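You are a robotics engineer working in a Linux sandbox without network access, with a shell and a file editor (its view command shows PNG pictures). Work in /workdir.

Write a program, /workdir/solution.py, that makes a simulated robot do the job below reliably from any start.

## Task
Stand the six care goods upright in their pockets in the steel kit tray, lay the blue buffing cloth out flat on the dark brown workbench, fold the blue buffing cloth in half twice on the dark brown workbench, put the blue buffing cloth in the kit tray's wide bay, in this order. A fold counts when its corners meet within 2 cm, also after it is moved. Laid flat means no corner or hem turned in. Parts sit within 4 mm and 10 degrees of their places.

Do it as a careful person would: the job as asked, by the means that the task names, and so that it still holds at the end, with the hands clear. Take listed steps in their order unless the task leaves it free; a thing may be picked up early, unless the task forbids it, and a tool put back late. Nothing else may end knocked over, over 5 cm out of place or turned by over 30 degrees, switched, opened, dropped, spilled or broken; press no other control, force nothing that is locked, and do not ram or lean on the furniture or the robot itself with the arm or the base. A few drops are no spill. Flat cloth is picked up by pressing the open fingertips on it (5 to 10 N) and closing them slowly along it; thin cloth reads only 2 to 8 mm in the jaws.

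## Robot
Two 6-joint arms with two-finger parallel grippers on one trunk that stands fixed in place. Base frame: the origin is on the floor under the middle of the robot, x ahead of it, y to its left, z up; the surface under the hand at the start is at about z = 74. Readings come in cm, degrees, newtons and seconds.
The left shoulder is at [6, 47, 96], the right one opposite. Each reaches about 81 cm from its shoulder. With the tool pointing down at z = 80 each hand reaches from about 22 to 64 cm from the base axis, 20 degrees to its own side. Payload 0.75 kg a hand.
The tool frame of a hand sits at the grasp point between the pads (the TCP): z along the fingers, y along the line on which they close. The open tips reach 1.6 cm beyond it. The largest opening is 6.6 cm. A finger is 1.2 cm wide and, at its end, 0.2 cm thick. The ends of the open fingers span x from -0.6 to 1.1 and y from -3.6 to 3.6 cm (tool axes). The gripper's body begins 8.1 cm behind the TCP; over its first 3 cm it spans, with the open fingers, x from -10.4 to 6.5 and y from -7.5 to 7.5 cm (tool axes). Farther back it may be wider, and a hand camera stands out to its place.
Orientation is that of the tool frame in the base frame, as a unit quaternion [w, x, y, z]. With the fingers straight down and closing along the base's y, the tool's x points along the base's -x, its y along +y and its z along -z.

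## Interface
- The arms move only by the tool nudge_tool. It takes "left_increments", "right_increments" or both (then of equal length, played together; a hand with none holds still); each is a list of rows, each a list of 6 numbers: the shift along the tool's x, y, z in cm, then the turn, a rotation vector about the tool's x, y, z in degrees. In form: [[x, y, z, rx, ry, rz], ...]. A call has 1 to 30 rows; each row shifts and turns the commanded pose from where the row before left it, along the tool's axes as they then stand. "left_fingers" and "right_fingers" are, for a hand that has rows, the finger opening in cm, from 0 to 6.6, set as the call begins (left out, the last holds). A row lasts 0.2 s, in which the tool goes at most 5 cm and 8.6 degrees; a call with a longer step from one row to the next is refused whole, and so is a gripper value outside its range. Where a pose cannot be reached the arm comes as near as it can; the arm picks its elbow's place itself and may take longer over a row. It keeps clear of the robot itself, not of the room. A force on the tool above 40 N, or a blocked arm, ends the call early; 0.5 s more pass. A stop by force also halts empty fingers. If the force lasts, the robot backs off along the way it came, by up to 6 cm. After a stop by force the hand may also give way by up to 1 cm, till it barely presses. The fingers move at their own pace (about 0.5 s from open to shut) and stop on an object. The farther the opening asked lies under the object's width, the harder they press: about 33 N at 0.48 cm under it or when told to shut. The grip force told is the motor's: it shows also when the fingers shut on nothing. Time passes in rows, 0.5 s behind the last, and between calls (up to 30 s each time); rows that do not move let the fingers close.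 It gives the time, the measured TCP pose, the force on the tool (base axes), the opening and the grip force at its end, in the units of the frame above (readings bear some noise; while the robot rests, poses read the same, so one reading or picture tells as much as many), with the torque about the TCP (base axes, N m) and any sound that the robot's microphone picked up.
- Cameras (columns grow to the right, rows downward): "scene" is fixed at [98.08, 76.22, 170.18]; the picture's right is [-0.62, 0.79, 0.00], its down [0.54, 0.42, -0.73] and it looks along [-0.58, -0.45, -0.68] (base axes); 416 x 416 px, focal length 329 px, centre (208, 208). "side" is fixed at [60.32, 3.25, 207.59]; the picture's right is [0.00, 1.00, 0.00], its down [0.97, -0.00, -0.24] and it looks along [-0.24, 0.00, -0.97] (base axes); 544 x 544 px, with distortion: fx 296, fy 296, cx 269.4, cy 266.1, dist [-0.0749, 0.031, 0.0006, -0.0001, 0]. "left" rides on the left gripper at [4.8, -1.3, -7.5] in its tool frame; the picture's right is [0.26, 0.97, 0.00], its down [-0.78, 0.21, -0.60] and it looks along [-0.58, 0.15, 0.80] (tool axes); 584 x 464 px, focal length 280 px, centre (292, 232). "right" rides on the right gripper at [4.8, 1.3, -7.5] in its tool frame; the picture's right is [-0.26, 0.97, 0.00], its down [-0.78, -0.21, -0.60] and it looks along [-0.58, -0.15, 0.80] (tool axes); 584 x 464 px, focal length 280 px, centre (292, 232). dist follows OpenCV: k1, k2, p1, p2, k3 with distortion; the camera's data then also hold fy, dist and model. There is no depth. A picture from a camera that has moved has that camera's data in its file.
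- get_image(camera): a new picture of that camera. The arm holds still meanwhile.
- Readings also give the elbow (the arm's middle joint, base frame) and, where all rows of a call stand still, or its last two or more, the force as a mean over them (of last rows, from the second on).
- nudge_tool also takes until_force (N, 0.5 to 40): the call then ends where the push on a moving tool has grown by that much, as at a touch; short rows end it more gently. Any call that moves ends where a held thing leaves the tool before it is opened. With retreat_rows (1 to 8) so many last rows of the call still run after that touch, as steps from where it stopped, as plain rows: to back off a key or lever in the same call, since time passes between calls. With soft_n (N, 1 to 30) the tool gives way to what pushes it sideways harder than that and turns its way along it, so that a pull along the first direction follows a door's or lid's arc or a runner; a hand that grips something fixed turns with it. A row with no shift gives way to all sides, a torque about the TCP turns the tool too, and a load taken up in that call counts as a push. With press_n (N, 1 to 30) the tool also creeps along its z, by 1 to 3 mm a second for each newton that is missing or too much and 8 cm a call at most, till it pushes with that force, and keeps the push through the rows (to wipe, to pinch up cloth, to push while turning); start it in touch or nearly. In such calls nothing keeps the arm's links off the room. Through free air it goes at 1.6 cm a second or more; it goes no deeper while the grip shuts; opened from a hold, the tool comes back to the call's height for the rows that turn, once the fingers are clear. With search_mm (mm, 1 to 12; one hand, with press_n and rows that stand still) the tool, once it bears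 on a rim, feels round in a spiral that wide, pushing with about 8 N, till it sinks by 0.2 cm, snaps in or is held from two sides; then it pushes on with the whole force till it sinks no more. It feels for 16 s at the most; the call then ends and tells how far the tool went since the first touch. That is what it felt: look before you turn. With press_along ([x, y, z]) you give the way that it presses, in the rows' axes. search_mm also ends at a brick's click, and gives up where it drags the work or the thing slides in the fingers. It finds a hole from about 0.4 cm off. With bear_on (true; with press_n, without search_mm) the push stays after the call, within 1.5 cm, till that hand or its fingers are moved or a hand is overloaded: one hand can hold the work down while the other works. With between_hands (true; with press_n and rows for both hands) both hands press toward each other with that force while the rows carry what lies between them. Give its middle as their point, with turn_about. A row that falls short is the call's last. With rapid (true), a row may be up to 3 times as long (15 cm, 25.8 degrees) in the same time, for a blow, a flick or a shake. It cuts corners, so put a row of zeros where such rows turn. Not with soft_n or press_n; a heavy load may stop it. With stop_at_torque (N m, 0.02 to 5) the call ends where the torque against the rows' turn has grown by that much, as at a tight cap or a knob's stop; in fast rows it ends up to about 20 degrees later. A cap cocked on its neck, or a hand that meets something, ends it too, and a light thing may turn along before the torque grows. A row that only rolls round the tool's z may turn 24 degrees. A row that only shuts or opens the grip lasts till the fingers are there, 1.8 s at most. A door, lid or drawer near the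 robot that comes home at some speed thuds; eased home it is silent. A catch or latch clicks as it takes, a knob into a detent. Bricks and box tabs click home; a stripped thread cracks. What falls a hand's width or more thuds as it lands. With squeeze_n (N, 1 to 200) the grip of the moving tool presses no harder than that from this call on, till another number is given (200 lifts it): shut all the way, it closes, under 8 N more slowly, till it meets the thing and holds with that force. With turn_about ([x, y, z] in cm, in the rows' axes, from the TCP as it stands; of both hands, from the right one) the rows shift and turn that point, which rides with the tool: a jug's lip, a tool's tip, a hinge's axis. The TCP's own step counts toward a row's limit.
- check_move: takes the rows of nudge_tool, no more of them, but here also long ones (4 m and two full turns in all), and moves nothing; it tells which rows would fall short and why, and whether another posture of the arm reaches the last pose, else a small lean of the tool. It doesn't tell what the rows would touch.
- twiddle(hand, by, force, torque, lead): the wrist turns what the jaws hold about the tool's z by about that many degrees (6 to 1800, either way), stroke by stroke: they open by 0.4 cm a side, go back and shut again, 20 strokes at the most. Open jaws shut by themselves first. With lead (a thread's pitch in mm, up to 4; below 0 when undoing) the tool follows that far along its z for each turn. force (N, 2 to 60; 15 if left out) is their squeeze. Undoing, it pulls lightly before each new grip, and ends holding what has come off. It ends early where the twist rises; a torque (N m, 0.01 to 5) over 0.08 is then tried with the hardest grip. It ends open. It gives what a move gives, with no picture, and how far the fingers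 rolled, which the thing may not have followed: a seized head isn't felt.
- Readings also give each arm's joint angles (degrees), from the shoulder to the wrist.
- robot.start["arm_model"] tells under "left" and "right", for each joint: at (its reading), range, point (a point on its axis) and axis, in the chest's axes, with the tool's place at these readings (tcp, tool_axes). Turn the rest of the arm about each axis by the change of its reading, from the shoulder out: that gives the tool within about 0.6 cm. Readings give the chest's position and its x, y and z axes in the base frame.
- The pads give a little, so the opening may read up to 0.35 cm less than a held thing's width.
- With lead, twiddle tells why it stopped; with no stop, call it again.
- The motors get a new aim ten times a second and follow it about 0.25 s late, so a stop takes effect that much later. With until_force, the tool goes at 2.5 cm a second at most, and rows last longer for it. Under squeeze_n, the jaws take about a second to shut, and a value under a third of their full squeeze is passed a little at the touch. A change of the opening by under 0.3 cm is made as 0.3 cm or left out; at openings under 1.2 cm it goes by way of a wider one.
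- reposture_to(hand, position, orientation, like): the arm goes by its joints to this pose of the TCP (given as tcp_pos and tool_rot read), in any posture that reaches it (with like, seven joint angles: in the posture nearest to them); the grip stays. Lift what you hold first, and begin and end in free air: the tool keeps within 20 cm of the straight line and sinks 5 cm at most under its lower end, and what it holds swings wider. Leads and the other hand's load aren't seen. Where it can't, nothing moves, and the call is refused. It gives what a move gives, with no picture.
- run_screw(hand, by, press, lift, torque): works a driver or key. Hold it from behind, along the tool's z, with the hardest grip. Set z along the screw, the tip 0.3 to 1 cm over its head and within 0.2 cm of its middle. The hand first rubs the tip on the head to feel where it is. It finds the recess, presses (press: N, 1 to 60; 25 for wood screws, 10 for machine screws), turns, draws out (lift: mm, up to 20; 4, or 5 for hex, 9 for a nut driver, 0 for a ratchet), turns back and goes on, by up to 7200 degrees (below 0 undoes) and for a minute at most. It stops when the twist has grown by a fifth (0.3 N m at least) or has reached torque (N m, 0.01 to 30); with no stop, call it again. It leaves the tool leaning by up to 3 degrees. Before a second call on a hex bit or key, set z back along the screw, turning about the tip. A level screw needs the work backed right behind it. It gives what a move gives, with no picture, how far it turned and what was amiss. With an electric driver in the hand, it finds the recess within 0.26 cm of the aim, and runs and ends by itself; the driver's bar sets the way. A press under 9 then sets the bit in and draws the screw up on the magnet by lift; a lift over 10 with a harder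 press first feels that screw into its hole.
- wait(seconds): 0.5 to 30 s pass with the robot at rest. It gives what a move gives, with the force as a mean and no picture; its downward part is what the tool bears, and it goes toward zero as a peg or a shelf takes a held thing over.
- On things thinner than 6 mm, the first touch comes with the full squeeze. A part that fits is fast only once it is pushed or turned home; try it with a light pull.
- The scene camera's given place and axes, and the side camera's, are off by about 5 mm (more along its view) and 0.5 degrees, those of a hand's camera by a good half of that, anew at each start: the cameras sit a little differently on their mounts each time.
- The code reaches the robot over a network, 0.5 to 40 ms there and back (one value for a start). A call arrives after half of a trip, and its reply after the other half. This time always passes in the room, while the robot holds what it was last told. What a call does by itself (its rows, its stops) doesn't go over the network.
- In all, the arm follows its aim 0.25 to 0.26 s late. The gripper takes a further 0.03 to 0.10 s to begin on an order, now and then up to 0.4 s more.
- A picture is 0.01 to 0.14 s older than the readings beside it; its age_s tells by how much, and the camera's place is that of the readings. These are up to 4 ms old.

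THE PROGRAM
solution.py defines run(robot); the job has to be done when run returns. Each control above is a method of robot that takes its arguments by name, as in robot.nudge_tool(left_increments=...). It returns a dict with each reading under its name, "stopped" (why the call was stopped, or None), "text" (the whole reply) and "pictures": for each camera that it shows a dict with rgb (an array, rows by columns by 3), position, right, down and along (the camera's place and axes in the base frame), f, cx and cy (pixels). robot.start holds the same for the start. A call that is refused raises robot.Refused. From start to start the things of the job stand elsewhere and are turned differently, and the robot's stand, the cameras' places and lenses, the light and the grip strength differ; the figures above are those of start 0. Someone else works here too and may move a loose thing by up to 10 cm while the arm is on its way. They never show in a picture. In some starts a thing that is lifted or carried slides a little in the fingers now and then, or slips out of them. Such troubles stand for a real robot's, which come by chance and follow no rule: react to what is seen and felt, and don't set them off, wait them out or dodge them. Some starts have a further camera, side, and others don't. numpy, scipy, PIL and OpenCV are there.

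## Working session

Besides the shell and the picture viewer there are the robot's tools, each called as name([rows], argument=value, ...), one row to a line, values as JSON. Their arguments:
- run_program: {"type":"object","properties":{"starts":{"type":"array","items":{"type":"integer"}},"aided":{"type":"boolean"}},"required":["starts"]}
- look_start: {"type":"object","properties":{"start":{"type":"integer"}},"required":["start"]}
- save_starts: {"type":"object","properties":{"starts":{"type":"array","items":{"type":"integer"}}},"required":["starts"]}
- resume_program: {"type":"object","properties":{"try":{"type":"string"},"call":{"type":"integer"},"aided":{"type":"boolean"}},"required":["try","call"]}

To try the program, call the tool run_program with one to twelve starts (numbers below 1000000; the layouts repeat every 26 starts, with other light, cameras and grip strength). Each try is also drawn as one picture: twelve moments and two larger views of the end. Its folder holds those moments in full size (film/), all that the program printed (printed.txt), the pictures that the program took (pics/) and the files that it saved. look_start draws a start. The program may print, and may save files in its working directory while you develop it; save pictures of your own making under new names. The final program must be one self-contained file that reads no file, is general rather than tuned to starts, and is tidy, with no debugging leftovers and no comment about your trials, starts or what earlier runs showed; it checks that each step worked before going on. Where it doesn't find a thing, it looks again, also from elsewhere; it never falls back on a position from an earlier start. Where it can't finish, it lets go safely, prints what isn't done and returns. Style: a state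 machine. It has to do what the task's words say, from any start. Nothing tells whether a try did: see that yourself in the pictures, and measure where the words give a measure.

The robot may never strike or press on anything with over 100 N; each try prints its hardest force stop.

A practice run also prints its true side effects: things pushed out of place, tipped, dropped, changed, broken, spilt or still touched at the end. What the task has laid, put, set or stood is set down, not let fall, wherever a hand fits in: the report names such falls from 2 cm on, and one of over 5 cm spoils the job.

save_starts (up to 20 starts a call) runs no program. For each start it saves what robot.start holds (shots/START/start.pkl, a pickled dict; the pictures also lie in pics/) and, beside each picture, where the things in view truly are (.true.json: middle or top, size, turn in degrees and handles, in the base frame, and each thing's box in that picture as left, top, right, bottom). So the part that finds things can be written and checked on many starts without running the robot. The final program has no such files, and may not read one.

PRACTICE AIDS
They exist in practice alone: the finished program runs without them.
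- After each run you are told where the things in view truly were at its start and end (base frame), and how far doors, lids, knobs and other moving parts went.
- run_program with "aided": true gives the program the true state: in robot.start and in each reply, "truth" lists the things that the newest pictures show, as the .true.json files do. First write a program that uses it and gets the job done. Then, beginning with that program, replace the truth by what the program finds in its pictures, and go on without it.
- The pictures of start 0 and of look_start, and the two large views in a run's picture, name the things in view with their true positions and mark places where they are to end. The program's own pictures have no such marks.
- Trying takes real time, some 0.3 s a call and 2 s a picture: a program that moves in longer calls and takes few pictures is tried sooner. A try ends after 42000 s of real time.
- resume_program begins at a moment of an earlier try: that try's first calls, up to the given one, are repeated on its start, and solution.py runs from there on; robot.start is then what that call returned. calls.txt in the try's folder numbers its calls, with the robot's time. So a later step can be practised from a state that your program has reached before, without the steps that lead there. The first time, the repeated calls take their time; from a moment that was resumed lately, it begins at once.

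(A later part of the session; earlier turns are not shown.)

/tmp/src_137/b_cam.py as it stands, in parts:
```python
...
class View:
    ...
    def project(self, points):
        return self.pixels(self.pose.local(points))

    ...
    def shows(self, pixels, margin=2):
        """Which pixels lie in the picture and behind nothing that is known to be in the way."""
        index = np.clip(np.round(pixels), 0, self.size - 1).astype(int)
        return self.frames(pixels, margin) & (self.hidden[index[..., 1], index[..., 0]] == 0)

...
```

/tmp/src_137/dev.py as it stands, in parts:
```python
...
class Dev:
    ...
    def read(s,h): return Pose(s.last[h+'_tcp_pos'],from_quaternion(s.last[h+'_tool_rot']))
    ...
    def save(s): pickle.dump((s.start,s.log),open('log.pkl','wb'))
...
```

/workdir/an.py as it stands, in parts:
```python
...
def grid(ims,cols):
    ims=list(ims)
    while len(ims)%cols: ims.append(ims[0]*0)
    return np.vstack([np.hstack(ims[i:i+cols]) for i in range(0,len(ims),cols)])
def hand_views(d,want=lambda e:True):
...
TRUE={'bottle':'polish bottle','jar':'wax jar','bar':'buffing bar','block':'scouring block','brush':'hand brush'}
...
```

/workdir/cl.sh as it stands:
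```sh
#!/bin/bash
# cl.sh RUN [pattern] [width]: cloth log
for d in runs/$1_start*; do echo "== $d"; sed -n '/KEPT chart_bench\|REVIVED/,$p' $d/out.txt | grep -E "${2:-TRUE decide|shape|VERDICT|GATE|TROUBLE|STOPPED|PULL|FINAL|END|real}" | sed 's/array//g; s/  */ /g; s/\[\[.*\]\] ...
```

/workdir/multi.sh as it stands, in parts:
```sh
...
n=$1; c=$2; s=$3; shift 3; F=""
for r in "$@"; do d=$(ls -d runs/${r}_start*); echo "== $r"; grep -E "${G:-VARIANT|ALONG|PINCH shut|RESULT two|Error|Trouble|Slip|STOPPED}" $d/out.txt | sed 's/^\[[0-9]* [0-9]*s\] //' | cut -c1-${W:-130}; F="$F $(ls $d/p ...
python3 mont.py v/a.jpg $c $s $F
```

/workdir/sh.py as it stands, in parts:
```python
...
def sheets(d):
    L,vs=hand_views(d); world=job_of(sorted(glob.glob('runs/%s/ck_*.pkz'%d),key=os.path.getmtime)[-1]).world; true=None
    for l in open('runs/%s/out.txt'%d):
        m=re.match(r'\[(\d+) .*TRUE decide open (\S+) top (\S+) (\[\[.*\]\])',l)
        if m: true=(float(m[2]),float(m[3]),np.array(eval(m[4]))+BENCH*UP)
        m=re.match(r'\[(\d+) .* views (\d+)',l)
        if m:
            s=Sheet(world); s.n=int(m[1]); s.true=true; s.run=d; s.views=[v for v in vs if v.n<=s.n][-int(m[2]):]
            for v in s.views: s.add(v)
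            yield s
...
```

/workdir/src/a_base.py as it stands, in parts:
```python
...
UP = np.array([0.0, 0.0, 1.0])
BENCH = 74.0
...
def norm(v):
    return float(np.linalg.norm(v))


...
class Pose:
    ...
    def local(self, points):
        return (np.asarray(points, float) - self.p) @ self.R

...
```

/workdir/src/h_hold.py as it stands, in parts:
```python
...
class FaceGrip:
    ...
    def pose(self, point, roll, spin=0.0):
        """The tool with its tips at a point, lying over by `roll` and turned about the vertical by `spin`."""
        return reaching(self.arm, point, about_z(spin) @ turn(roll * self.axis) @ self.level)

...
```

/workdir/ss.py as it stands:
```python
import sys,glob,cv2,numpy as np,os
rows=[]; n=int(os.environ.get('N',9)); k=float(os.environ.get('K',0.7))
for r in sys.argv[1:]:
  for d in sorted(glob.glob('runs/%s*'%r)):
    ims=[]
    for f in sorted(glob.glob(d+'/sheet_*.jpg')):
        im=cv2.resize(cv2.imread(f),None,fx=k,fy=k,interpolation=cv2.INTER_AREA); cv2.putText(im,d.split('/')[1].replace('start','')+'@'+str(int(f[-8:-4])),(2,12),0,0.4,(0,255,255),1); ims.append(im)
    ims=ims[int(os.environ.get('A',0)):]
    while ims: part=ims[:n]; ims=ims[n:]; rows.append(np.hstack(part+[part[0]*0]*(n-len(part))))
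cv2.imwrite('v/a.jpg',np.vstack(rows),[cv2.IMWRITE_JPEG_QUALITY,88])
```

```bash
cd /workdir; ./cl.sh 175 "TRUE decide|SPREAD|VERDICT|GATE|TROUBLE|STOPPED|PULL|FINAL|END|real|crease|FOLD|Error" 130
```

```text
== runs/175_start29
[64 142s] open 0.21 top 79.8 gaps [ 2.8 8. 8.7 18.9 20.5 24.2] level 24.2
[64 142s] VERDICT spread
[64 142s] SPREAD area 0.19 []
[64 142s] PULL [([33.89, 19.51, 74. ])] left [34. 14.] 90 1 spin -9 cost 0.2
[85 183s] open 0.39 top 77.6 gaps [11.7 15.6 17.6 18.9 20.9 29.1] level 29.1
[85 183s] VERDICT spread
[85 183s] SPREAD area 0.40 []
[85 183s] TROUBLE cramped [32.91 21.66 74. ]
[85 183s] PULL [([34.2, 6.8, 74. ])] left [35.5 14. ] 84 1 spin 153 cost 1.5
[110 234s] open 0.38 top 76.8 gaps [ 5.8 16.3 21. 24.6 34.5 40.2] level 40.2
[110 234s] VERDICT spread
[110 234s] SPREAD area 0.40 [(4.4, ([37., 36.]), ([41., -2.]))]
[152 308s] open 0.48 top 76.5 gaps [ 8.6 19.6 23.8 27.8 38.9 44.7] level 44.7
[152 308s] VERDICT spread
[152 308s] SPREAD area 0.49 []
[172 337s] STOPPED nudge_tool stopped in row 1 (right hand): the held thing left the tool; the commanded pose is now the measured 
[174 339s] TROUBLE spread stopped in row 1 (right hand): the held thing left the tool; the commanded pose is now the measured one
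[188 377s] open 0.3 top 78.4 gaps [ 9.8 16. 17.1 22.8 26.4 32. ] level 32.0
[188 377s] VERDICT spread
[188 377s] SPREAD area 0.31 []
[188 377s] PULL [([26.6, -2.2, 74. ])] right [ 34. -20.5] 90 -1 spin 16 cost 0.2
[200 400s] TROUBLE pull the right hand does not get hold of the cloth
[209 417s] open 0.3 top 78.2 gaps [ 9.8 16.6 17.7 22.6 26.9 31.8] level 31.8
[209 417s] VERDICT spread
[209 417s] SPREAD area 0.31 []
[209 417s] PULL [([27. , -2.6, 74. ])] right [ 34. -20.5] 90 -1 spin 17 cost 0.2
[232 466s] open 0.4 top 76.6 gaps [ 7.8 16. 20.4 25.3 38. 44.4] level 44.4
[232 466s] VERDICT spread
[232 466s] SPREAD area 0.40 []
[267 525s] open 0.35 top 77.3 gaps [10.7 12. 18.2 26.1 31.4 42.7] level 42.7
[267 525s] VERDICT spread
[267 525s] SPREAD area 0.36 []
[267 525s] PULL [([55.39, 12.21, 74. ])] left [35.5 14. ] 84 1 spin 49 cost 0.6
[289 575s] open 0.41 top 77.1 gaps [ 9.7 11.4 20.1 26.5 29.5 34.3] level 34.3
[289 575s] VERDICT spread
[289 575s] SPREAD area 0.44 []
[324 638s] open 0.63 top 77.0 gaps [ 6. 25.1 25.9 30.8 37.1 42.7] level 42.7
[324 638s] VERDICT spread
[324 638s] SPREAD area 0.65 [(6.4, ([ 32., -12.]), ([43., 16.]))]
[360 702s] open 0.95 top 75.7 gaps [23.7 26.8 36.5 37.4 41.8 47.4] level 47.4
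[360 702s] VERDICT spread
[360 702s] SPREAD area 0.98 [(3.6, ([50., 16.]), ([ 52., -22.])), (5.3, ([ 24., -20.]), ([24., 17.])), (6.1, ([53., 9.]), ([ 52., 
[396 769s] open 0.96 top 75.4 gaps [24.2 28.3 34.7 38. 41.1 48.1] level 48.1
[396 769s] VERDICT spread
[396 769s] SPREAD area 1.00 [(0.9, ([ 29., -14.]), ([33., 24.])), (6.3, ([ 29., -14.]), ([ 57., -18.]))]
[433 834s] open 0.95 top 75.5 gaps [22.3 28.1 35. 36.6 41.2 45.9] level 45.9
[433 834s] VERDICT spread
[433 834s] SPREAD area 0.98 [(3.9, ([53., 14.]), ([ 53., -18.])), (4.7, ([ 25., -18.]), ([24., 18.])), (5.9, ([ 25., -18.]), ([ 53
[454 866s] TROUBLE spread the cloth has left the fingers
[455 867s] STOPPED nudge_tool stopped in row 1 (left hand): the held thing left the tool; the commanded pose is now the measured o
[457 868s] TROUBLE back_off stopped in row 1 (left hand): the held thing left the tool; the commanded pose is now the measured one
[468 895s] open 0.31 top 77.0 gaps [ 8.5 15. 15.1 28.4 32.7 35.4] level 32.6
[468 895s] VERDICT spread
[468 895s] SPREAD area 0.29 []
[468 895s] PULL [([ 53.8 , -11.63, 74. ])] right [ 35.5 -20.5] 84 1 spin 74 cost 0.7
[474 903s] TROUBLE pull the right hand cannot go there
[486 925s] open 0.32 top 77.0 gaps [ 8.5 15.1 15.2 26.6 31.8 34. ] level 31.7
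[486 925s] VERDICT spread
[487 930s] END [] {'spread': 14, 'pull': 6, 'trouble': 5}
[487 930s] real 2531.988149881363
== runs/175_start34
[66 155s] open 0.2 top 80.9 gaps [ 3. 9.1 9.9 19.7 20.1 25.9] level 25.9
[66 155s] VERDICT spread
[66 155s] SPREAD area 0.21 []
[66 155s] PULL [([30.28, 26.92, 74. ])] left [38.5 9.5] 90 1 spin -7 cost 0.5
[86 196s] open 0.41 top 77.3 gaps [ 6. 17.6 18.2 21. 35. 38.8] level 38.8
[86 196s] VERDICT spread
[86 196s] SPREAD area 0.43 []
[120 260s] open 0.51 top 76.7 gaps [18.1 19.2 21. 26.1 35.8 38. ] level 38.0
[120 260s] VERDICT spread
[120 260s] SPREAD area 0.53 [(3.2, ([47., 12.]), ([ 56., -24.])), (4.7, ([55., 13.]), ([ 56., -24.])), (5.1, ([ 33., -20.]), ([47.
[164 339s] open 0.84 top 75.7 gaps [19.4 19.5 38.7 39.3 43.1 44. ] level 44.0
[164 339s] VERDICT spread
[164 339s] SPREAD area 0.88 [(1.2, ([ 31., -22.]), ([38., 16.])), (4.9, ([62., 13.]), ([ 55., -26.]))]
[200 398s] open 0.98 top 74.8 gaps [29.1 29.2 38.8 38.9 48.4 48.9] level 48.9
[200 398s] VERDICT fold_once
[200 398s] FOLD1 [(([39.13, 14.17]), -88, 0.0), (([ 40.39, -21.05]), 92, 0.0)] lay [ 35.5 -23.5] 6 -1 cost 3.0
[227 453s] open 0.5 top 76.6 gaps [ 0.2 0.6 39.1 39.3 39.5 39.7] level 39.7
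[227 453s] VERDICT spread
[227 453s] SPREAD area 0.50 [(1.5, ([41., -3.]), ([ 45., -42.])), (2.9, ([ 31., -44.]), ([27., -5.]))]
[262 528s] open 0.51 top 75.6 gaps [ 1.6 4.6 35.5 37.1 37.5 39.1] level 39.1
[262 528s] VERDICT spread
[262 528s] SPREAD area 0.53 [(2.9, ([41., 16.]), ([ 40., -22.]))]
[302 604s] open 0.51 top 77.7 gaps [12.5 28.1 29.1 34.8 38.5 43. ] level 42.9
[302 604s] VERDICT spread
[302 604s] SPREAD area 0.52 []
[343 673s] open 0.58 top 75.9 gaps [ 8.2 28.2 28.7 32.2 36.3 48. ] level 48.0
[343 673s] VERDICT spread
[343 673s] SPREAD area 0.58 [(3.3, ([ 32., -16.]), ([56., 9.]))]
[386 747s] open 0.59 top 76.4 gaps [ 9.2 27.4 28.1 29.7 36.5 48.6] level 48.6
[386 747s] VERDICT spread
[386 747s] SPREAD area 0.60 []
[401 769s] STOPPED nudge_tool stopped in row 3 (right hand): the held thing left the tool; the commanded pose is now the measured 
[430 817s] open 0.57 top 76.1 gaps [12.9 26.1 27.7 36.3 37.3 49.9] level 49.9
[430 817s] VERDICT spread
[430 817s] SPREAD area 0.59 [(3.9, ([35., -3.]), ([ 54., -34.])), (5.0, ([ 33., -15.]), ([54., 15.]))]
[481 898s] open 0.85 top 76.3 gaps [24.5 27.6 34.5 38.8 41.2 48.3] level 48.3
[481 898s] VERDICT spread
[482 902s] END [] {'spread': 10, 'pull': 1, 'first fold': 1}
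[482 902s] real 2655.917944908142
== runs/175_start45
[65 141s] open 0.19 top 80.0 gaps [ 4.3 8.1 10.3 15.9 19.3 25. ] level 25.0
[65 141s] VERDICT spread
[65 141s] SPREAD area 0.20 []
[65 141s] PULL [([40.99, 17.39, 74. ])] left [37. 9.5] 90 1 spin -10 cost 2.7
[86 187s] open 0.37 top 79.2 gaps [ 7.6 16.2 17.8 20.9 24.7 32.7] level 32.7
[86 187s] VERDICT spread
[86 187s] SPREAD area 0.37 []
[126 253s] open 0.42 top 78.8 gaps [11.6 17.2 25.3 28. 33.1 41.4] level 41.4
[126 253s] VERDICT spread
[126 253s] SPREAD area 0.41 []
[126 253s] PULL [([63.8 , 12.38, 74. ])] left [37. 9.5] 90 1 spin 51 cost 3.1
[158 309s] open 0.48 top 77.7 gaps [11.5 17.1 23.8 27.5 36.5 37.2] level 37.2
[158 309s] VERDICT spread
[158 309s] SPREAD area 0.50 []
[192 367s] open 0.43 top 76.9 gaps [15.7 18.1 22.4 25. 38. 45. ] level 45.0
[192 367s] VERDICT spread
[192 367s] SPREAD area 0.44 [(2.4, ([ 40., -21.]), ([54., 15.])), (3.3, ([ 40., -21.]), ([58., 12.]))]
[233 428s] open 0.96 top 75.6 gaps [25.8 29. 36.3 38.9 43.8 49. ] level 49.0
[233 428s] VERDICT spread
[233 428s] SPREAD area 0.99 [(3.4, ([52., 15.]), ([ 54., -21.])), (4.1, ([54., 12.]), ([ 54., -21.])), (4.2, ([ 25., -21.]), ([25.
[268 488s] open 0.98 top 75.3 gaps [26.9 29.2 37.9 38.9 46.1 48.9] level 48.9
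[268 488s] VERDICT spread
[268 488s] SPREAD area 1.00 [(0.7, ([ 30., -20.]), ([31., 19.])), (6.1, ([ 30., -20.]), ([ 58., -21.])), (6.1, ([58., 17.]), ([ 58
[304 546s] open 0.99 top 75.4 gaps [28.5 28.7 37.6 39.2 46.4 49.3] level 49.3
[304 546s] VERDICT fold_once
[304 546s] FOLD1 [(([41.33, 15.31]), -92, 0.0), (([ 40.23, -19.93]), 88, 0.0)] lay [ 37. -25.] 6 -1 cost 5.6
[327 597s] open 0.51 top 75.6 gaps [ 1. 2.3 37.7 38.2 39.3 39.8] level 39.8
[327 597s] crease 53211111111100000000000000000000
[327 597s] crease 44332222221111110000000000000000
[327 597s] VERDICT fold_again
[327 597s] GATE strip
[327 597s] SPREAD area 0.50 [(1.7, ([42., -5.]), ([ 46., -44.])), (3.0, ([ 32., -45.]), ([28., -6.]))]
[367 669s] open 0.96 top 75.3 gaps [28.1 28.9 35.9 39. 45.5 48.6] level 48.6
[367 669s] VERDICT spread
[367 669s] SPREAD area 0.98 [(1.0, ([ 28., -22.]), ([32., 17.])), (6.3, ([ 28., -22.]), ([ 57., -24.]))]
[402 728s] open 0.98 top 75.4 gaps [28.4 28.6 36.9 39.2 45.9 49.1] level 49.1
[402 728s] VERDICT fold_once
[402 728s] FOLD1 [(([40.91, 15.03]), -91, 0.0), (([ 40.17, -19.93]), 89, 0.0)] lay [ 37. -25.] 6 -1 cost 5.6
[432 783s] open 0.5 top 75.6 gaps [ 0.7 2.7 37.4 37.8 39.7 40. ] level 40.0
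[432 783s] crease 53221111111100000000000000000000
[432 783s] crease 66655443333322211000000000000000
[432 783s] VERDICT fold_again
[432 783s] GATE strip
[432 783s] SPREAD area 0.50 [(2.0, ([40., -4.]), ([ 47., -43.])), (3.4, ([ 33., -45.]), ([28., -6.]))]
[469 844s] open 0.98 top 75.4 gaps [27.2 28.9 37.5 38.9 46.1 48.7] level 48.7
[469 844s] VERDICT fold_once
[469 844s] FOLD1 [(([47.26, 15.41]), -97, 0.0), (([ 43.1 , -19.46]), 83, 0.0)] lay [ 37. -25.] 6 -1 cost 5.6
[496 902s] open 0.5 top 75.7 gaps [ 0.9 2.8 37.6 37.7 39.5 39.5] level 39.5
[496 902s] crease 64332222221110000000000000000000
[496 902s] crease 55433322222211110000000000000000
[496 902s] VERDICT fold_again
[496 902s] GATE strip
[497 906s] END [] {'spread': 10, 'pull': 2, 'first fold': 3}
[497 906s] real 2725.3301889896393
== runs/175_start47
[68 154s] open 0.18 top 80.4 gaps [ 2.8 7.8 9.5 17.5 19.2 24.1] level 24.1
[68 154s] VERDICT spread
[68 154s] SPREAD area 0.17 []
[68 154s] PULL [([28.6 , 19.44, 74. ])] left [40. 8.] 84 1 spin -87 cost 1.3
[89 198s] open 0.37 top 77.4 gaps [ 8.9 8.9 28.4 28.8 31.8 33.7] level 33.7
[89 198s] VERDICT spread
[89 198s] SPREAD area 0.39 []
[113 229s] TROUBLE spread the right hand does not get hold of the cloth
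[123 244s] open 0.36 top 77.2 gaps [ 7.8 9.5 28.7 28.9 29.5 30.6] level 30.6
[123 244s] VERDICT spread
[123 244s] SPREAD area 0.37 []
[165 308s] open 0.37 top 76.8 gaps [ 9.9 13.9 18.6 20.2 27.7 32.9] level 32.8
[165 308s] VERDICT spread
[165 308s] SPREAD area 0.38 []
[165 308s] PULL [([39.8 , 3.08, 74. ])] left [40. 8.] 84 1 spin -89 cost 1.3
[191 365s] open 0.45 top 77.1 gaps [ 9.3 15.6 22.7 23.2 32. 41. ] level 41.0
[191 365s] VERDICT spread
[191 365s] SPREAD area 0.46 []
[205 386s] STOPPED nudge_tool stopped in row 3 (right hand): the held thing left the tool; the commanded pose is now the measured 
[234 436s] open 0.68 top 76.7 gaps [12.4 17.2 26.2 29.6 32.9 41.7] level 41.7
[234 436s] VERDICT spread
[234 436s] SPREAD area 0.71 [(5.9, ([ 52., -16.]), ([34., 17.]))]
[278 505s] open 0.91 top 76.2 gaps [19.8 27. 31.6 36.5 41. 41.2] level 41.2
[278 505s] VERDICT spread
[278 505s] SPREAD area 0.94 [(1.7, ([50., 8.]), ([ 48., -29.])), (3.3, ([ 45., -31.]), ([50., 8.]))]
[318 578s] open 0.99 top 75.3 gaps [27.1 27.4 36.9 38. 43.5 49. ] level 49.0
[318 578s] VERDICT spread
[318 578s] SPREAD area 1.02 [(2.0, ([ 27., -13.]), ([29., 24.])), (3.4, ([ 27., -13.]), ([33., 27.])), (5.2, ([57., 25.]), ([ 56.,
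[355 636s] open 0.9 top 76.2 gaps [27. 27.7 31.3 37.3 39.1 48. ] level 48.0
[355 636s] VERDICT spread
[355 636s] SPREAD area 0.93 [(3.2, ([52., 8.]), ([ 55., -28.])), (3.5, ([52., 8.]), ([ 52., -30.])), (5.2, ([ 25., -31.]), ([24., 
[395 706s] open 0.96 top 75.9 gaps [26.6 27.2 33.2 36.1 37.9 49. ] level 49.0
[395 706s] VERDICT spread
[395 706s] SPREAD area 1.00 [(2.8, ([26., -8.]), ([31., 25.])), (5.6, ([61., 25.]), ([ 53., -12.])), (5.8, ([61., 25.]), ([ 56., -
[431 767s] open 0.87 top 77.3 gaps [22.1 27.5 32.3 33.3 39.2 42.7] level 42.7
[431 767s] VERDICT spread
[431 767s] SPREAD area 0.91 [(5.4, ([53., 7.]), ([ 55., -26.])), (5.6, ([53., 7.]), ([ 52., -28.])), (5.7, ([ 25., -28.]), ([26., 
[469 835s] open 0.91 top 77.2 gaps [25. 26.7 34.4 36.7 41.2 46.5] level 46.5
[469 835s] VERDICT spread
[469 835s] SPREAD area 0.93 []
[511 905s] open 0.53 top 75.9 gaps [13.6 22.6 23.6 30.4 35.9 45.6] level 45.6
[511 905s] VERDICT spread
[512 910s] END [] {'spread': 12, 'pull': 2, 'trouble': 1}
[512 910s] real 2660.967220544815
```

```bash
cd /workdir && N=10 K=0.62 python3 ss.py 175_
```

```text
(no output)
```

View /workdir/v/a.jpg

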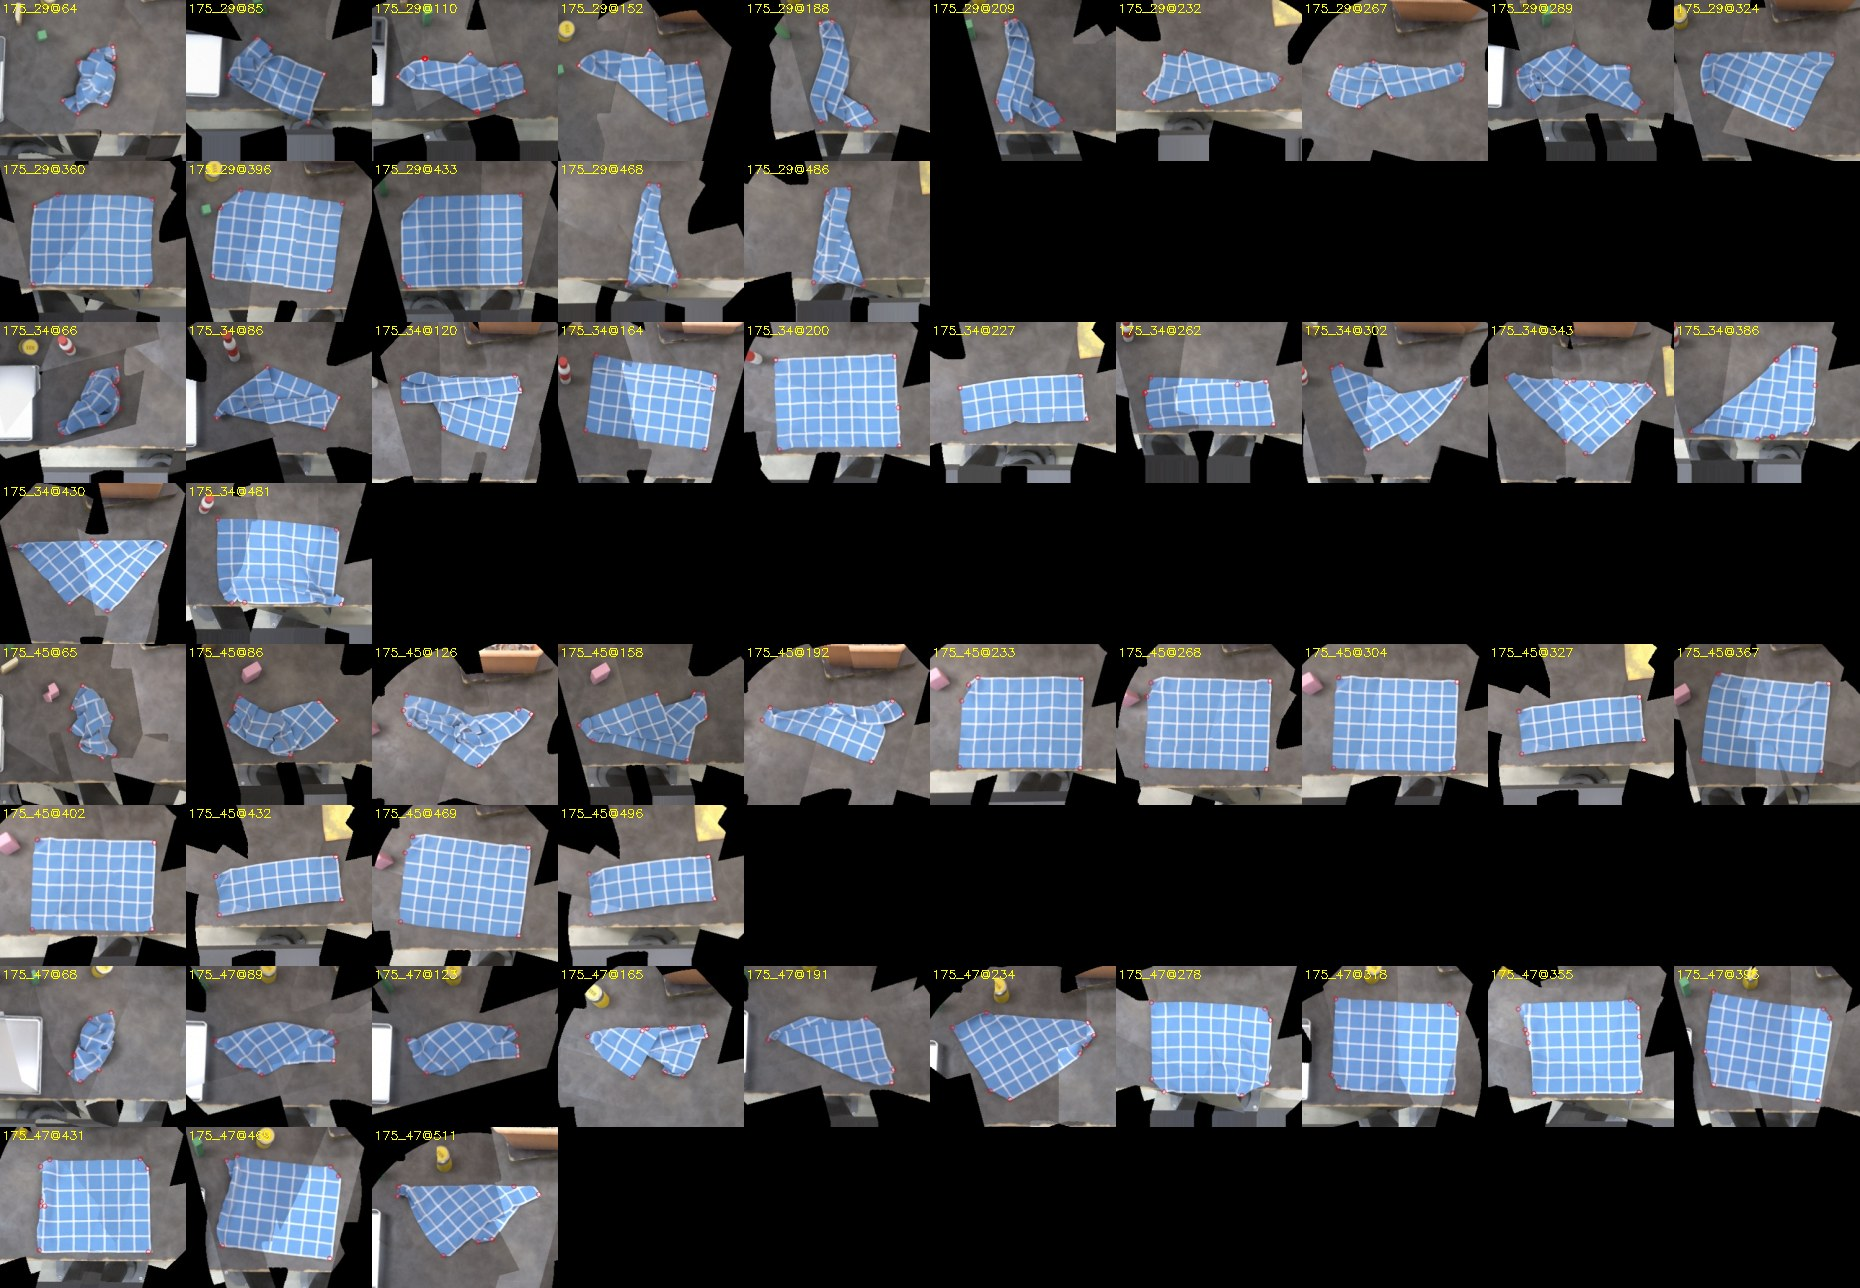

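```bash
cd /workdir; for s in 45 29 47; do echo == $s; grep -a "TRUE decide\| plan \|PULL" runs/175_start$s/out.txt | sed 's/array//g; s/  */ /g; s/TRUE decide //; s/ gaps.*//; s/ lay .*\] \(-*[0-9]*\) \(-*1\) hang/ way \2 hang/' | cut -c1-170 | tail -n +6; done; sed -n '/\[227 /p' runs/175_start34/out.txt | cut -c1-150
```

```text
== 45
[126 253s] PULL [([63.8 , 12.38, 74. ])] left [37. 9.5] 90 1 spin 51 cost 3.1
[158 309s] open 0.48 top 77.7 [[41.7, -6.1, 0.1], [24.6, -5.1, 0.9], [36.7, 30.1, 0.1], [46.4, 4.4, 0.6]]
[158 309s] plan [36.8 29.8] [ 42.8 -11.4] [(([37.3, 25.8]), 8, 0.0), (([42.3 , -7.65]), 8, 0.0)] way 1 hang 22.0 cost 0.9
[192 367s] open 0.43 top 76.9 [[54.3, -30.5, 0.1], [39.1, -20.8, 1.1], [53.1, 14.5, 0.2], [46.2, -6.8, 0.1]]
[192 367s] plan [53.96 14.56] [ 40.47 -20.67] [(([53.46, 10.81]), -21, 8.0), (([ 43.22, -18.17]), -21, 0.0)] way -1 hang 26.0 cost 2.3
[233 428s] open 0.96 top 75.6 [[53.0, -22.3, 0.7], [24.0, -21.1, 1.1], [24.8, 17.8, 0.4], [50.3, 13.9, 1.3]]
[233 428s] plan [51.95 15. ] [ 53.92 -21.48] [(([50.7 , 11.75]), 3, 0.0), (([ 52.92, -17.98]), 3, 0.0)] way 1 hang 26.0 cost 3.3
[268 488s] open 0.98 top 75.3 [[57.6, -21.8, 0.6], [28.5, -20.1, 1.1], [30.3, 18.8, 0.6], [57.1, 16.1, 1.3]]
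[268 488s] plan [31.05 19. ] [ 29.74 -19.8 ] [(([32.05, 15.5 ]), -2, 0.0), (([ 30.99, -16.55]), -2, 0.0)] way -1 hang 26.0 cost 2.3
[304 546s] open 0.99 top 75.4 [[53.8, -23.0, 0.5], [25.1, -21.5, 0.3], [26.0, 17.7, 0.2], [54.3, 14.6, 1.4]]
[327 597s] open 0.51 top 75.6 [[45.5, -44.2, 0.7], [44.9, -43.7, 0.1], [41.1, -4.6, 0.1], [40.7, -6.3, 1.6]]
[327 597s] plan [41.72 -4.6 ] [ 46.49 -43.51] [(([39.22, -7.6 ]), -38, 20.0), (([ 45.24, -40.01]), 7, 0.0)] way 1 hang 26.0 cost 3.3
[367 669s] open 0.96 top 75.3 [[55.9, -24.8, 0.8], [27.2, -21.4, 0.7], [31.7, 17.3, 0.2], [59.1, 11.0, 1.3]]
[367 669s] plan [32.04 17. ] [ 28.4 -21.53] [(([32.79, 13.25]), -5, 0.0), (([ 29.65, -18.03]), -5, 0.0)] way -1 hang 26.0 cost 2.3
[402 728s] open 0.98 top 75.4 [[53.6, -23.0, 0.5], [25.0, -21.9, 0.9], [25.6, 17.3, 0.2], [53.8, 13.9, 1.4]]
[432 783s] open 0.5 top 75.6 [[45.5, -44.1, 0.7], [45.2, -43.8, 0.1], [39.9, -4.5, 0.1], [39.7, -6.8, 1.5]]
[432 783s] plan [40.25 -4.45] [ 46.52 -43.28] [(([38.25, -7.7 ]), -36, 19.0), (([ 45.02, -40.03]), 9, 0.0)] way 1 hang 26.0 cost 3.3
[469 844s] open 0.98 top 75.4 [[56.3, -23.8, 0.6], [27.7, -19.9, 1.0], [32.6, 18.7, 0.2], [59.3, 13.6, 1.4]]
[496 902s] open 0.5 top 75.7 [[45.7, -44.0, 0.8], [45.1, -44.0, 0.1], [40.5, -4.8, 0.1], [39.3, -6.9, 1.6]]
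== 29
[110 234s] plan [36.57 35.77] [40.59 -2.41] [(([36.82, 31.77]), 6, 0.0), (([38.59, 0.34]), 6, 0.0)] way 1 hang 26.0 cost 3.0
[152 308s] open 0.48 top 76.5 [[56.0, 19.9, 0.1], [60.8, -3.4, 1.0], [40.0, -21.8, 0.2], [47.8, -18.1, 0.1]]
[152 308s] plan [56.6 19.8] [ 40.8 -22. ] [(([55.35, 16.05]), -21, 3.0), (([ 42.05, -18.25]), -21, 0.0)] way 1 hang 22.0 cost 1.2
[188 377s] open 0.3 top 78.4 [[53.2, 15.1, 0.8], [43.8, 12.5, 0.1], [26.2, -2.0, 0.1], [26.9, 13.9, 1.9]]
[188 377s] PULL [([26.6, -2.2, 74. ])] right [ 34. -20.5] 90 -1 spin 16 cost 0.2
[209 417s] open 0.3 top 78.2 [[53.2, 15.1, 0.8], [43.8, 12.5, 0.1], [26.5, -2.1, 0.1], [26.3, 14.4, 2.1]]
[209 417s] PULL [([27. , -2.6, 74. ])] right [ 34. -20.5] 90 -1 spin 17 cost 0.2
[232 466s] open 0.4 top 76.6 [[28.9, 2.3, 0.6], [33.6, -3.9, 0.5], [33.2, -41.9, 0.1], [25.6, -17.8, 0.1]]
[232 466s] plan [28.6 1.8] [ 33.4 -42.2] [(([29.1, -2.2]), 6, 0.0), (([ 33.15, -38.2 ]), 6, 0.0)] way 1 hang 22.0 cost 1.2
[267 525s] open 0.35 top 77.3 [[46.3, 14.1, 0.1], [52.1, 3.6, 0.1], [55.7, -27.6, 0.1], [44.6, -4.0, 0.1]]
[267 525s] PULL [([55.39, 12.21, 74. ])] left [35.5 14. ] 84 1 spin 49 cost 0.6
[289 575s] open 0.41 top 77.1 [[29.8, 29.9, 0.1], [38.9, 23.1, 0.1], [28.3, -4.4, 0.1], [33.6, 3.7, 0.1]]
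[289 575s] plan [38.4 35.8] [28.4 -4.8] [(([37.65, 32.05]), -14, 0.0), (([29.15, -0.8 ]), -14, 0.0)] way 1 hang 22.0 cost 1.2
[324 638s] open 0.63 top 77.0 [[42.6, 15.5, 0.8], [42.3, 9.5, 0.2], [55.3, -25.3, 0.1], [32.3, -13.5, 0.1]]
[324 638s] plan [43.1 15.9] [ 31.6 -12.45] [(([44.1 , 13.15]), -22, 0.0), (([ 34.35, -10.95]), -22, 0.0)] way -1 hang 26.0 cost 1.3
[360 702s] open 0.95 top 75.7 [[24.2, 16.8, 0.1], [47.7, 14.1, 0.1], [51.2, -22.2, 0.1], [24.4, -20.6, 0.1]]
[360 702s] plan [49.8 15.97] [ 51.75 -22. ] [(([49.05, 12.47]), 3, 0.0), (([ 50.75, -18.5 ]), 3, 0.0)] way 1 hang 26.0 cost 3.0
[396 769s] open 0.96 top 75.4 [[33.0, 24.0, 0.1], [56.1, 16.7, 0.1], [56.4, -18.0, 0.2], [28.4, -13.7, 0.1]]
[396 769s] plan [33.16 24.16] [ 28.6 -13.55] [(([33.66, 20.66]), -7, 0.0), (([ 29.85, -10.3 ]), -7, 0.0)] way -1 hang 26.0 cost 1.3
[433 834s] open 0.95 top 75.5 [[24.8, 18.4, 0.1], [47.0, 16.4, 0.1], [52.7, -18.1, 0.3], [24.6, -18.2, 0.4]]
[433 834s] plan [52.8 14.27] [ 53.38 -18. ] [(([50.55, 12.77]), 1, 0.0), (([ 52.38, -14.5 ]), 1, 0.0)] way 1 hang 26.0 cost 3.2
[468 895s] open 0.31 top 77.0 [[20.9, -13.4, -13.9], [22.3, -5.1, -1.5], [53.4, -15.0, 0.1], [25.1, -12.8, 0.6]]
[468 895s] PULL [([ 53.8 , -11.63, 74. ])] right [ 35.5 -20.5] 84 1 spin 74 cost 0.7
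[486 925s] open 0.32 top 77.0 [[21.2, -13.5, -14.0], [22.2, -5.1, -1.4], [51.6, -17.0, 0.9], [25.3, -12.8, 0.5]]
== 47
[123 244s] plan [44. 28.6] [40. -7.6] [(([44. , 24.6]), -6, 0.0), (([40.75, -3.85]), -6, 0.0)] way 1 hang 22.0 cost 1.2
[165 308s] open 0.37 top 76.8 [[52.8, -20.7, 0.5], [41.8, -5.8, 1.8], [39.8, 3.8, 0.5], [51.0, 12.1, 0.2]]
[165 308s] PULL [([39.8 , 3.08, 74. ])] left [40. 8.] 84 1 spin -89 cost 1.3
[191 365s] open 0.45 top 77.1 [[31.1, -12.7, 0.1], [44.3, -4.4, 0.4], [39.9, 27.3, 0.3], [45.5, 4.8, 0.1]]
[191 365s] plan [41.8 26.4] [ 26.8 -13.2] [(([41.05, 22.15]), -21, 0.0), (([27.8, -9.2]), 2, 0.0)] way 1 hang 22.0 cost 1.3
[234 436s] open 0.68 top 76.7 [[51.3, -12.5, 0.1], [44.3, -2.3, 0.9], [54.0, 29.1, 1.2], [34.4, 11.8, 0.1]]
[234 436s] plan [33.88 17.08] [ 51.6 -16.4] [(([36.13, 14.08]), 28, 0.0), (([ 51.6, -12.4]), 5, 3.0)] way -1 hang 26.0 cost 2.2
[278 505s] open 0.91 top 76.2 [[27.3, -25.8, 0.1], [47.0, -28.1, 0.4], [50.6, 8.2, 0.9], [23.7, 5.6, 0.1]]
[278 505s] plan [50.4 7.58] [ 48.5 -28.9] [(([49.15, 4.08]), -3, 14.0), (([ 47. , -26.15]), -3, 0.0)] way 1 hang 26.0 cost 3.6
[318 578s] open 0.99 top 75.3 [[26.7, -12.4, 0.1], [53.8, -11.2, 0.1], [57.7, 25.5, 0.1], [30.3, 25.4, 0.1]]
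[318 578s] plan [28.68 24.48] [ 26.72 -12.52] [(([30.18, 21.48]), -3, 0.0), (([28.22, -9.27]), -3, 0.0)] way -1 hang 26.0 cost 2.2
[355 636s] open 0.9 top 76.2 [[25.2, -30.8, 0.1], [52.8, -28.4, 0.1], [52.2, 8.9, 0.1], [26.5, 0.5, 0.1]]
[355 636s] plan [51.7 8.4] [ 54.6 -27.83] [(([50.7, 4.4]), -18, 14.0), (([ 52.85, -25.58]), 5, 10.0)] way 1 hang 26.0 cost 3.6
[395 706s] open 0.96 top 75.9 [[26.2, -8.5, 0.2], [52.8, -9.3, 0.2], [61.2, 25.8, 0.9], [34.1, 23.7, 0.1]]
[395 706s] plan [31.29 25.49] [26.25 -8.45] [(([32.29, 22.24]), -8, 0.0), (([27.75, -5.45]), -8, 0.0)] way -1 hang 26.0 cost 2.2
[431 767s] open 0.87 top 77.3 [[25.7, -28.5, 0.2], [53.0, -25.3, 0.1], [49.7, 6.8, 0.1], [27.7, 4.7, 0.1]]
[431 767s] plan [52.8 6.6] [ 55.13 -25.67] [(([51.55, 3.1 ]), -18, 19.0), (([ 53.13, -23.17]), 4, 10.0)] way 1 hang 26.0 cost 3.6
[469 835s] open 0.91 top 77.2 [[26.8, -8.0, 0.5], [53.5, -8.0, 0.1], [58.5, 26.0, 0.8], [33.6, 28.1, 0.1]]
[469 835s] plan [58.6 25.4] [27.2 -8.4] [(([55.6 , 22.15]), -43, 0.0), (([28.95, -5.15]), -20, 0.0)] way 1 hang 22.0 cost 1.3
[511 905s] open 0.53 top 75.9 [[54.9, -17.1, 0.1], [41.0, 0.7, 1.1], [53.4, 28.5, 0.9], [35.5, 13.1, 1.1]]
[227 453s] TRUE decide open 0.5 top 76.6 [[45.2, -41.9, 0.2], [45.1, -42.1, 0.1], [41.2, -3.0, 0.1], [41.3, -2.6, 0.6]] gaps [ 0.2  0.6 39.1 39.3 39.5
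[227 453s]   views 3
[227 453s]   shape [15.58 40.14] [7.71 2.05]
[227 453s]   shape [15.58 40.14] [0.38 2.05]
[227 453s] VERDICT spread
[227 453s] KEPT spread
[227 453s] SPREAD area 0.50 [(1.5, array([41., -3.]), array([ 45., -42.])), (2.9, array([ 31., -44.]), array([27., -5.]))]
[227 453s]  plan [26.62 -4.8 ] [ 30.8 -44.2] [(array([30.37, -6.3 ]), -61, 4.0), (array([ 31.3 , -39.95]), 6, 0.0)] lay [41.5 -2.5] 0 -1 hang 26.0 cos
```

```bash
cd /workdir && cat > cv.py <<'E'
# cv.py RUN:corner:from ... close-ups of a true corner at each decide
exec(open('sh.py').read())
ims=[]
for a in sys.argv[1:]:
    d,k,n0=a.split(':'); k=int(k); marks=[]
    for l in open('runs/%s/out.txt'%d):
        m=re.match(r'\[(\d+) .*TRUE decide open (\S+) top (\S+) (\[\[.*\]\])',l)
        if m: marks.append((int(m[1]),np.array(eval(m[4]))[k]+BENCH*UP))
    L,vs=hand_views(d,lambda e:e['n']>int(n0)-12); row=[]
    for n,c in marks:
        if n<int(n0): continue
        near=[v for v in vs if n-10<=v.n<=n+16 and v.shows(v.project(c),25)]
        if not near: continue
        v=min(near,key=lambda v:norm(v.pose.p-c)); p=v.project(c); r=v.focal[0]*6.5/v.pose.local(c)[2]; K=115/r; off=p+0.5-r
        im=cv2.warpAffine(v.rgb,np.array([[K,0,(0.5-off[0])*K-0.5],[0,K,(0.5-off[1])*K-0.5]]),(230,230),flags=cv2.INTER_CUBIC)
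        im=np.clip(255*(im/255.)**1.1*1.05,0,255).astype(np.uint8); cv2.putText(im,'%s/%d d%.0f z%.1f'%(d[-2:],v.n,norm(v.pose.p-c),c[2]-BENCH),(2,12),0,0.42,(255,255,0)); row.append(im)
    ims+=(row+[row[0]*0]*7)[:7]
save('a.jpg',grid(ims,7))
E
python3 cv.py 175_start45:3:233 175_start45:1:192 175_start29:1:324 175_start47:3:278 175_start47:1:278
```

```text
(no output)
```

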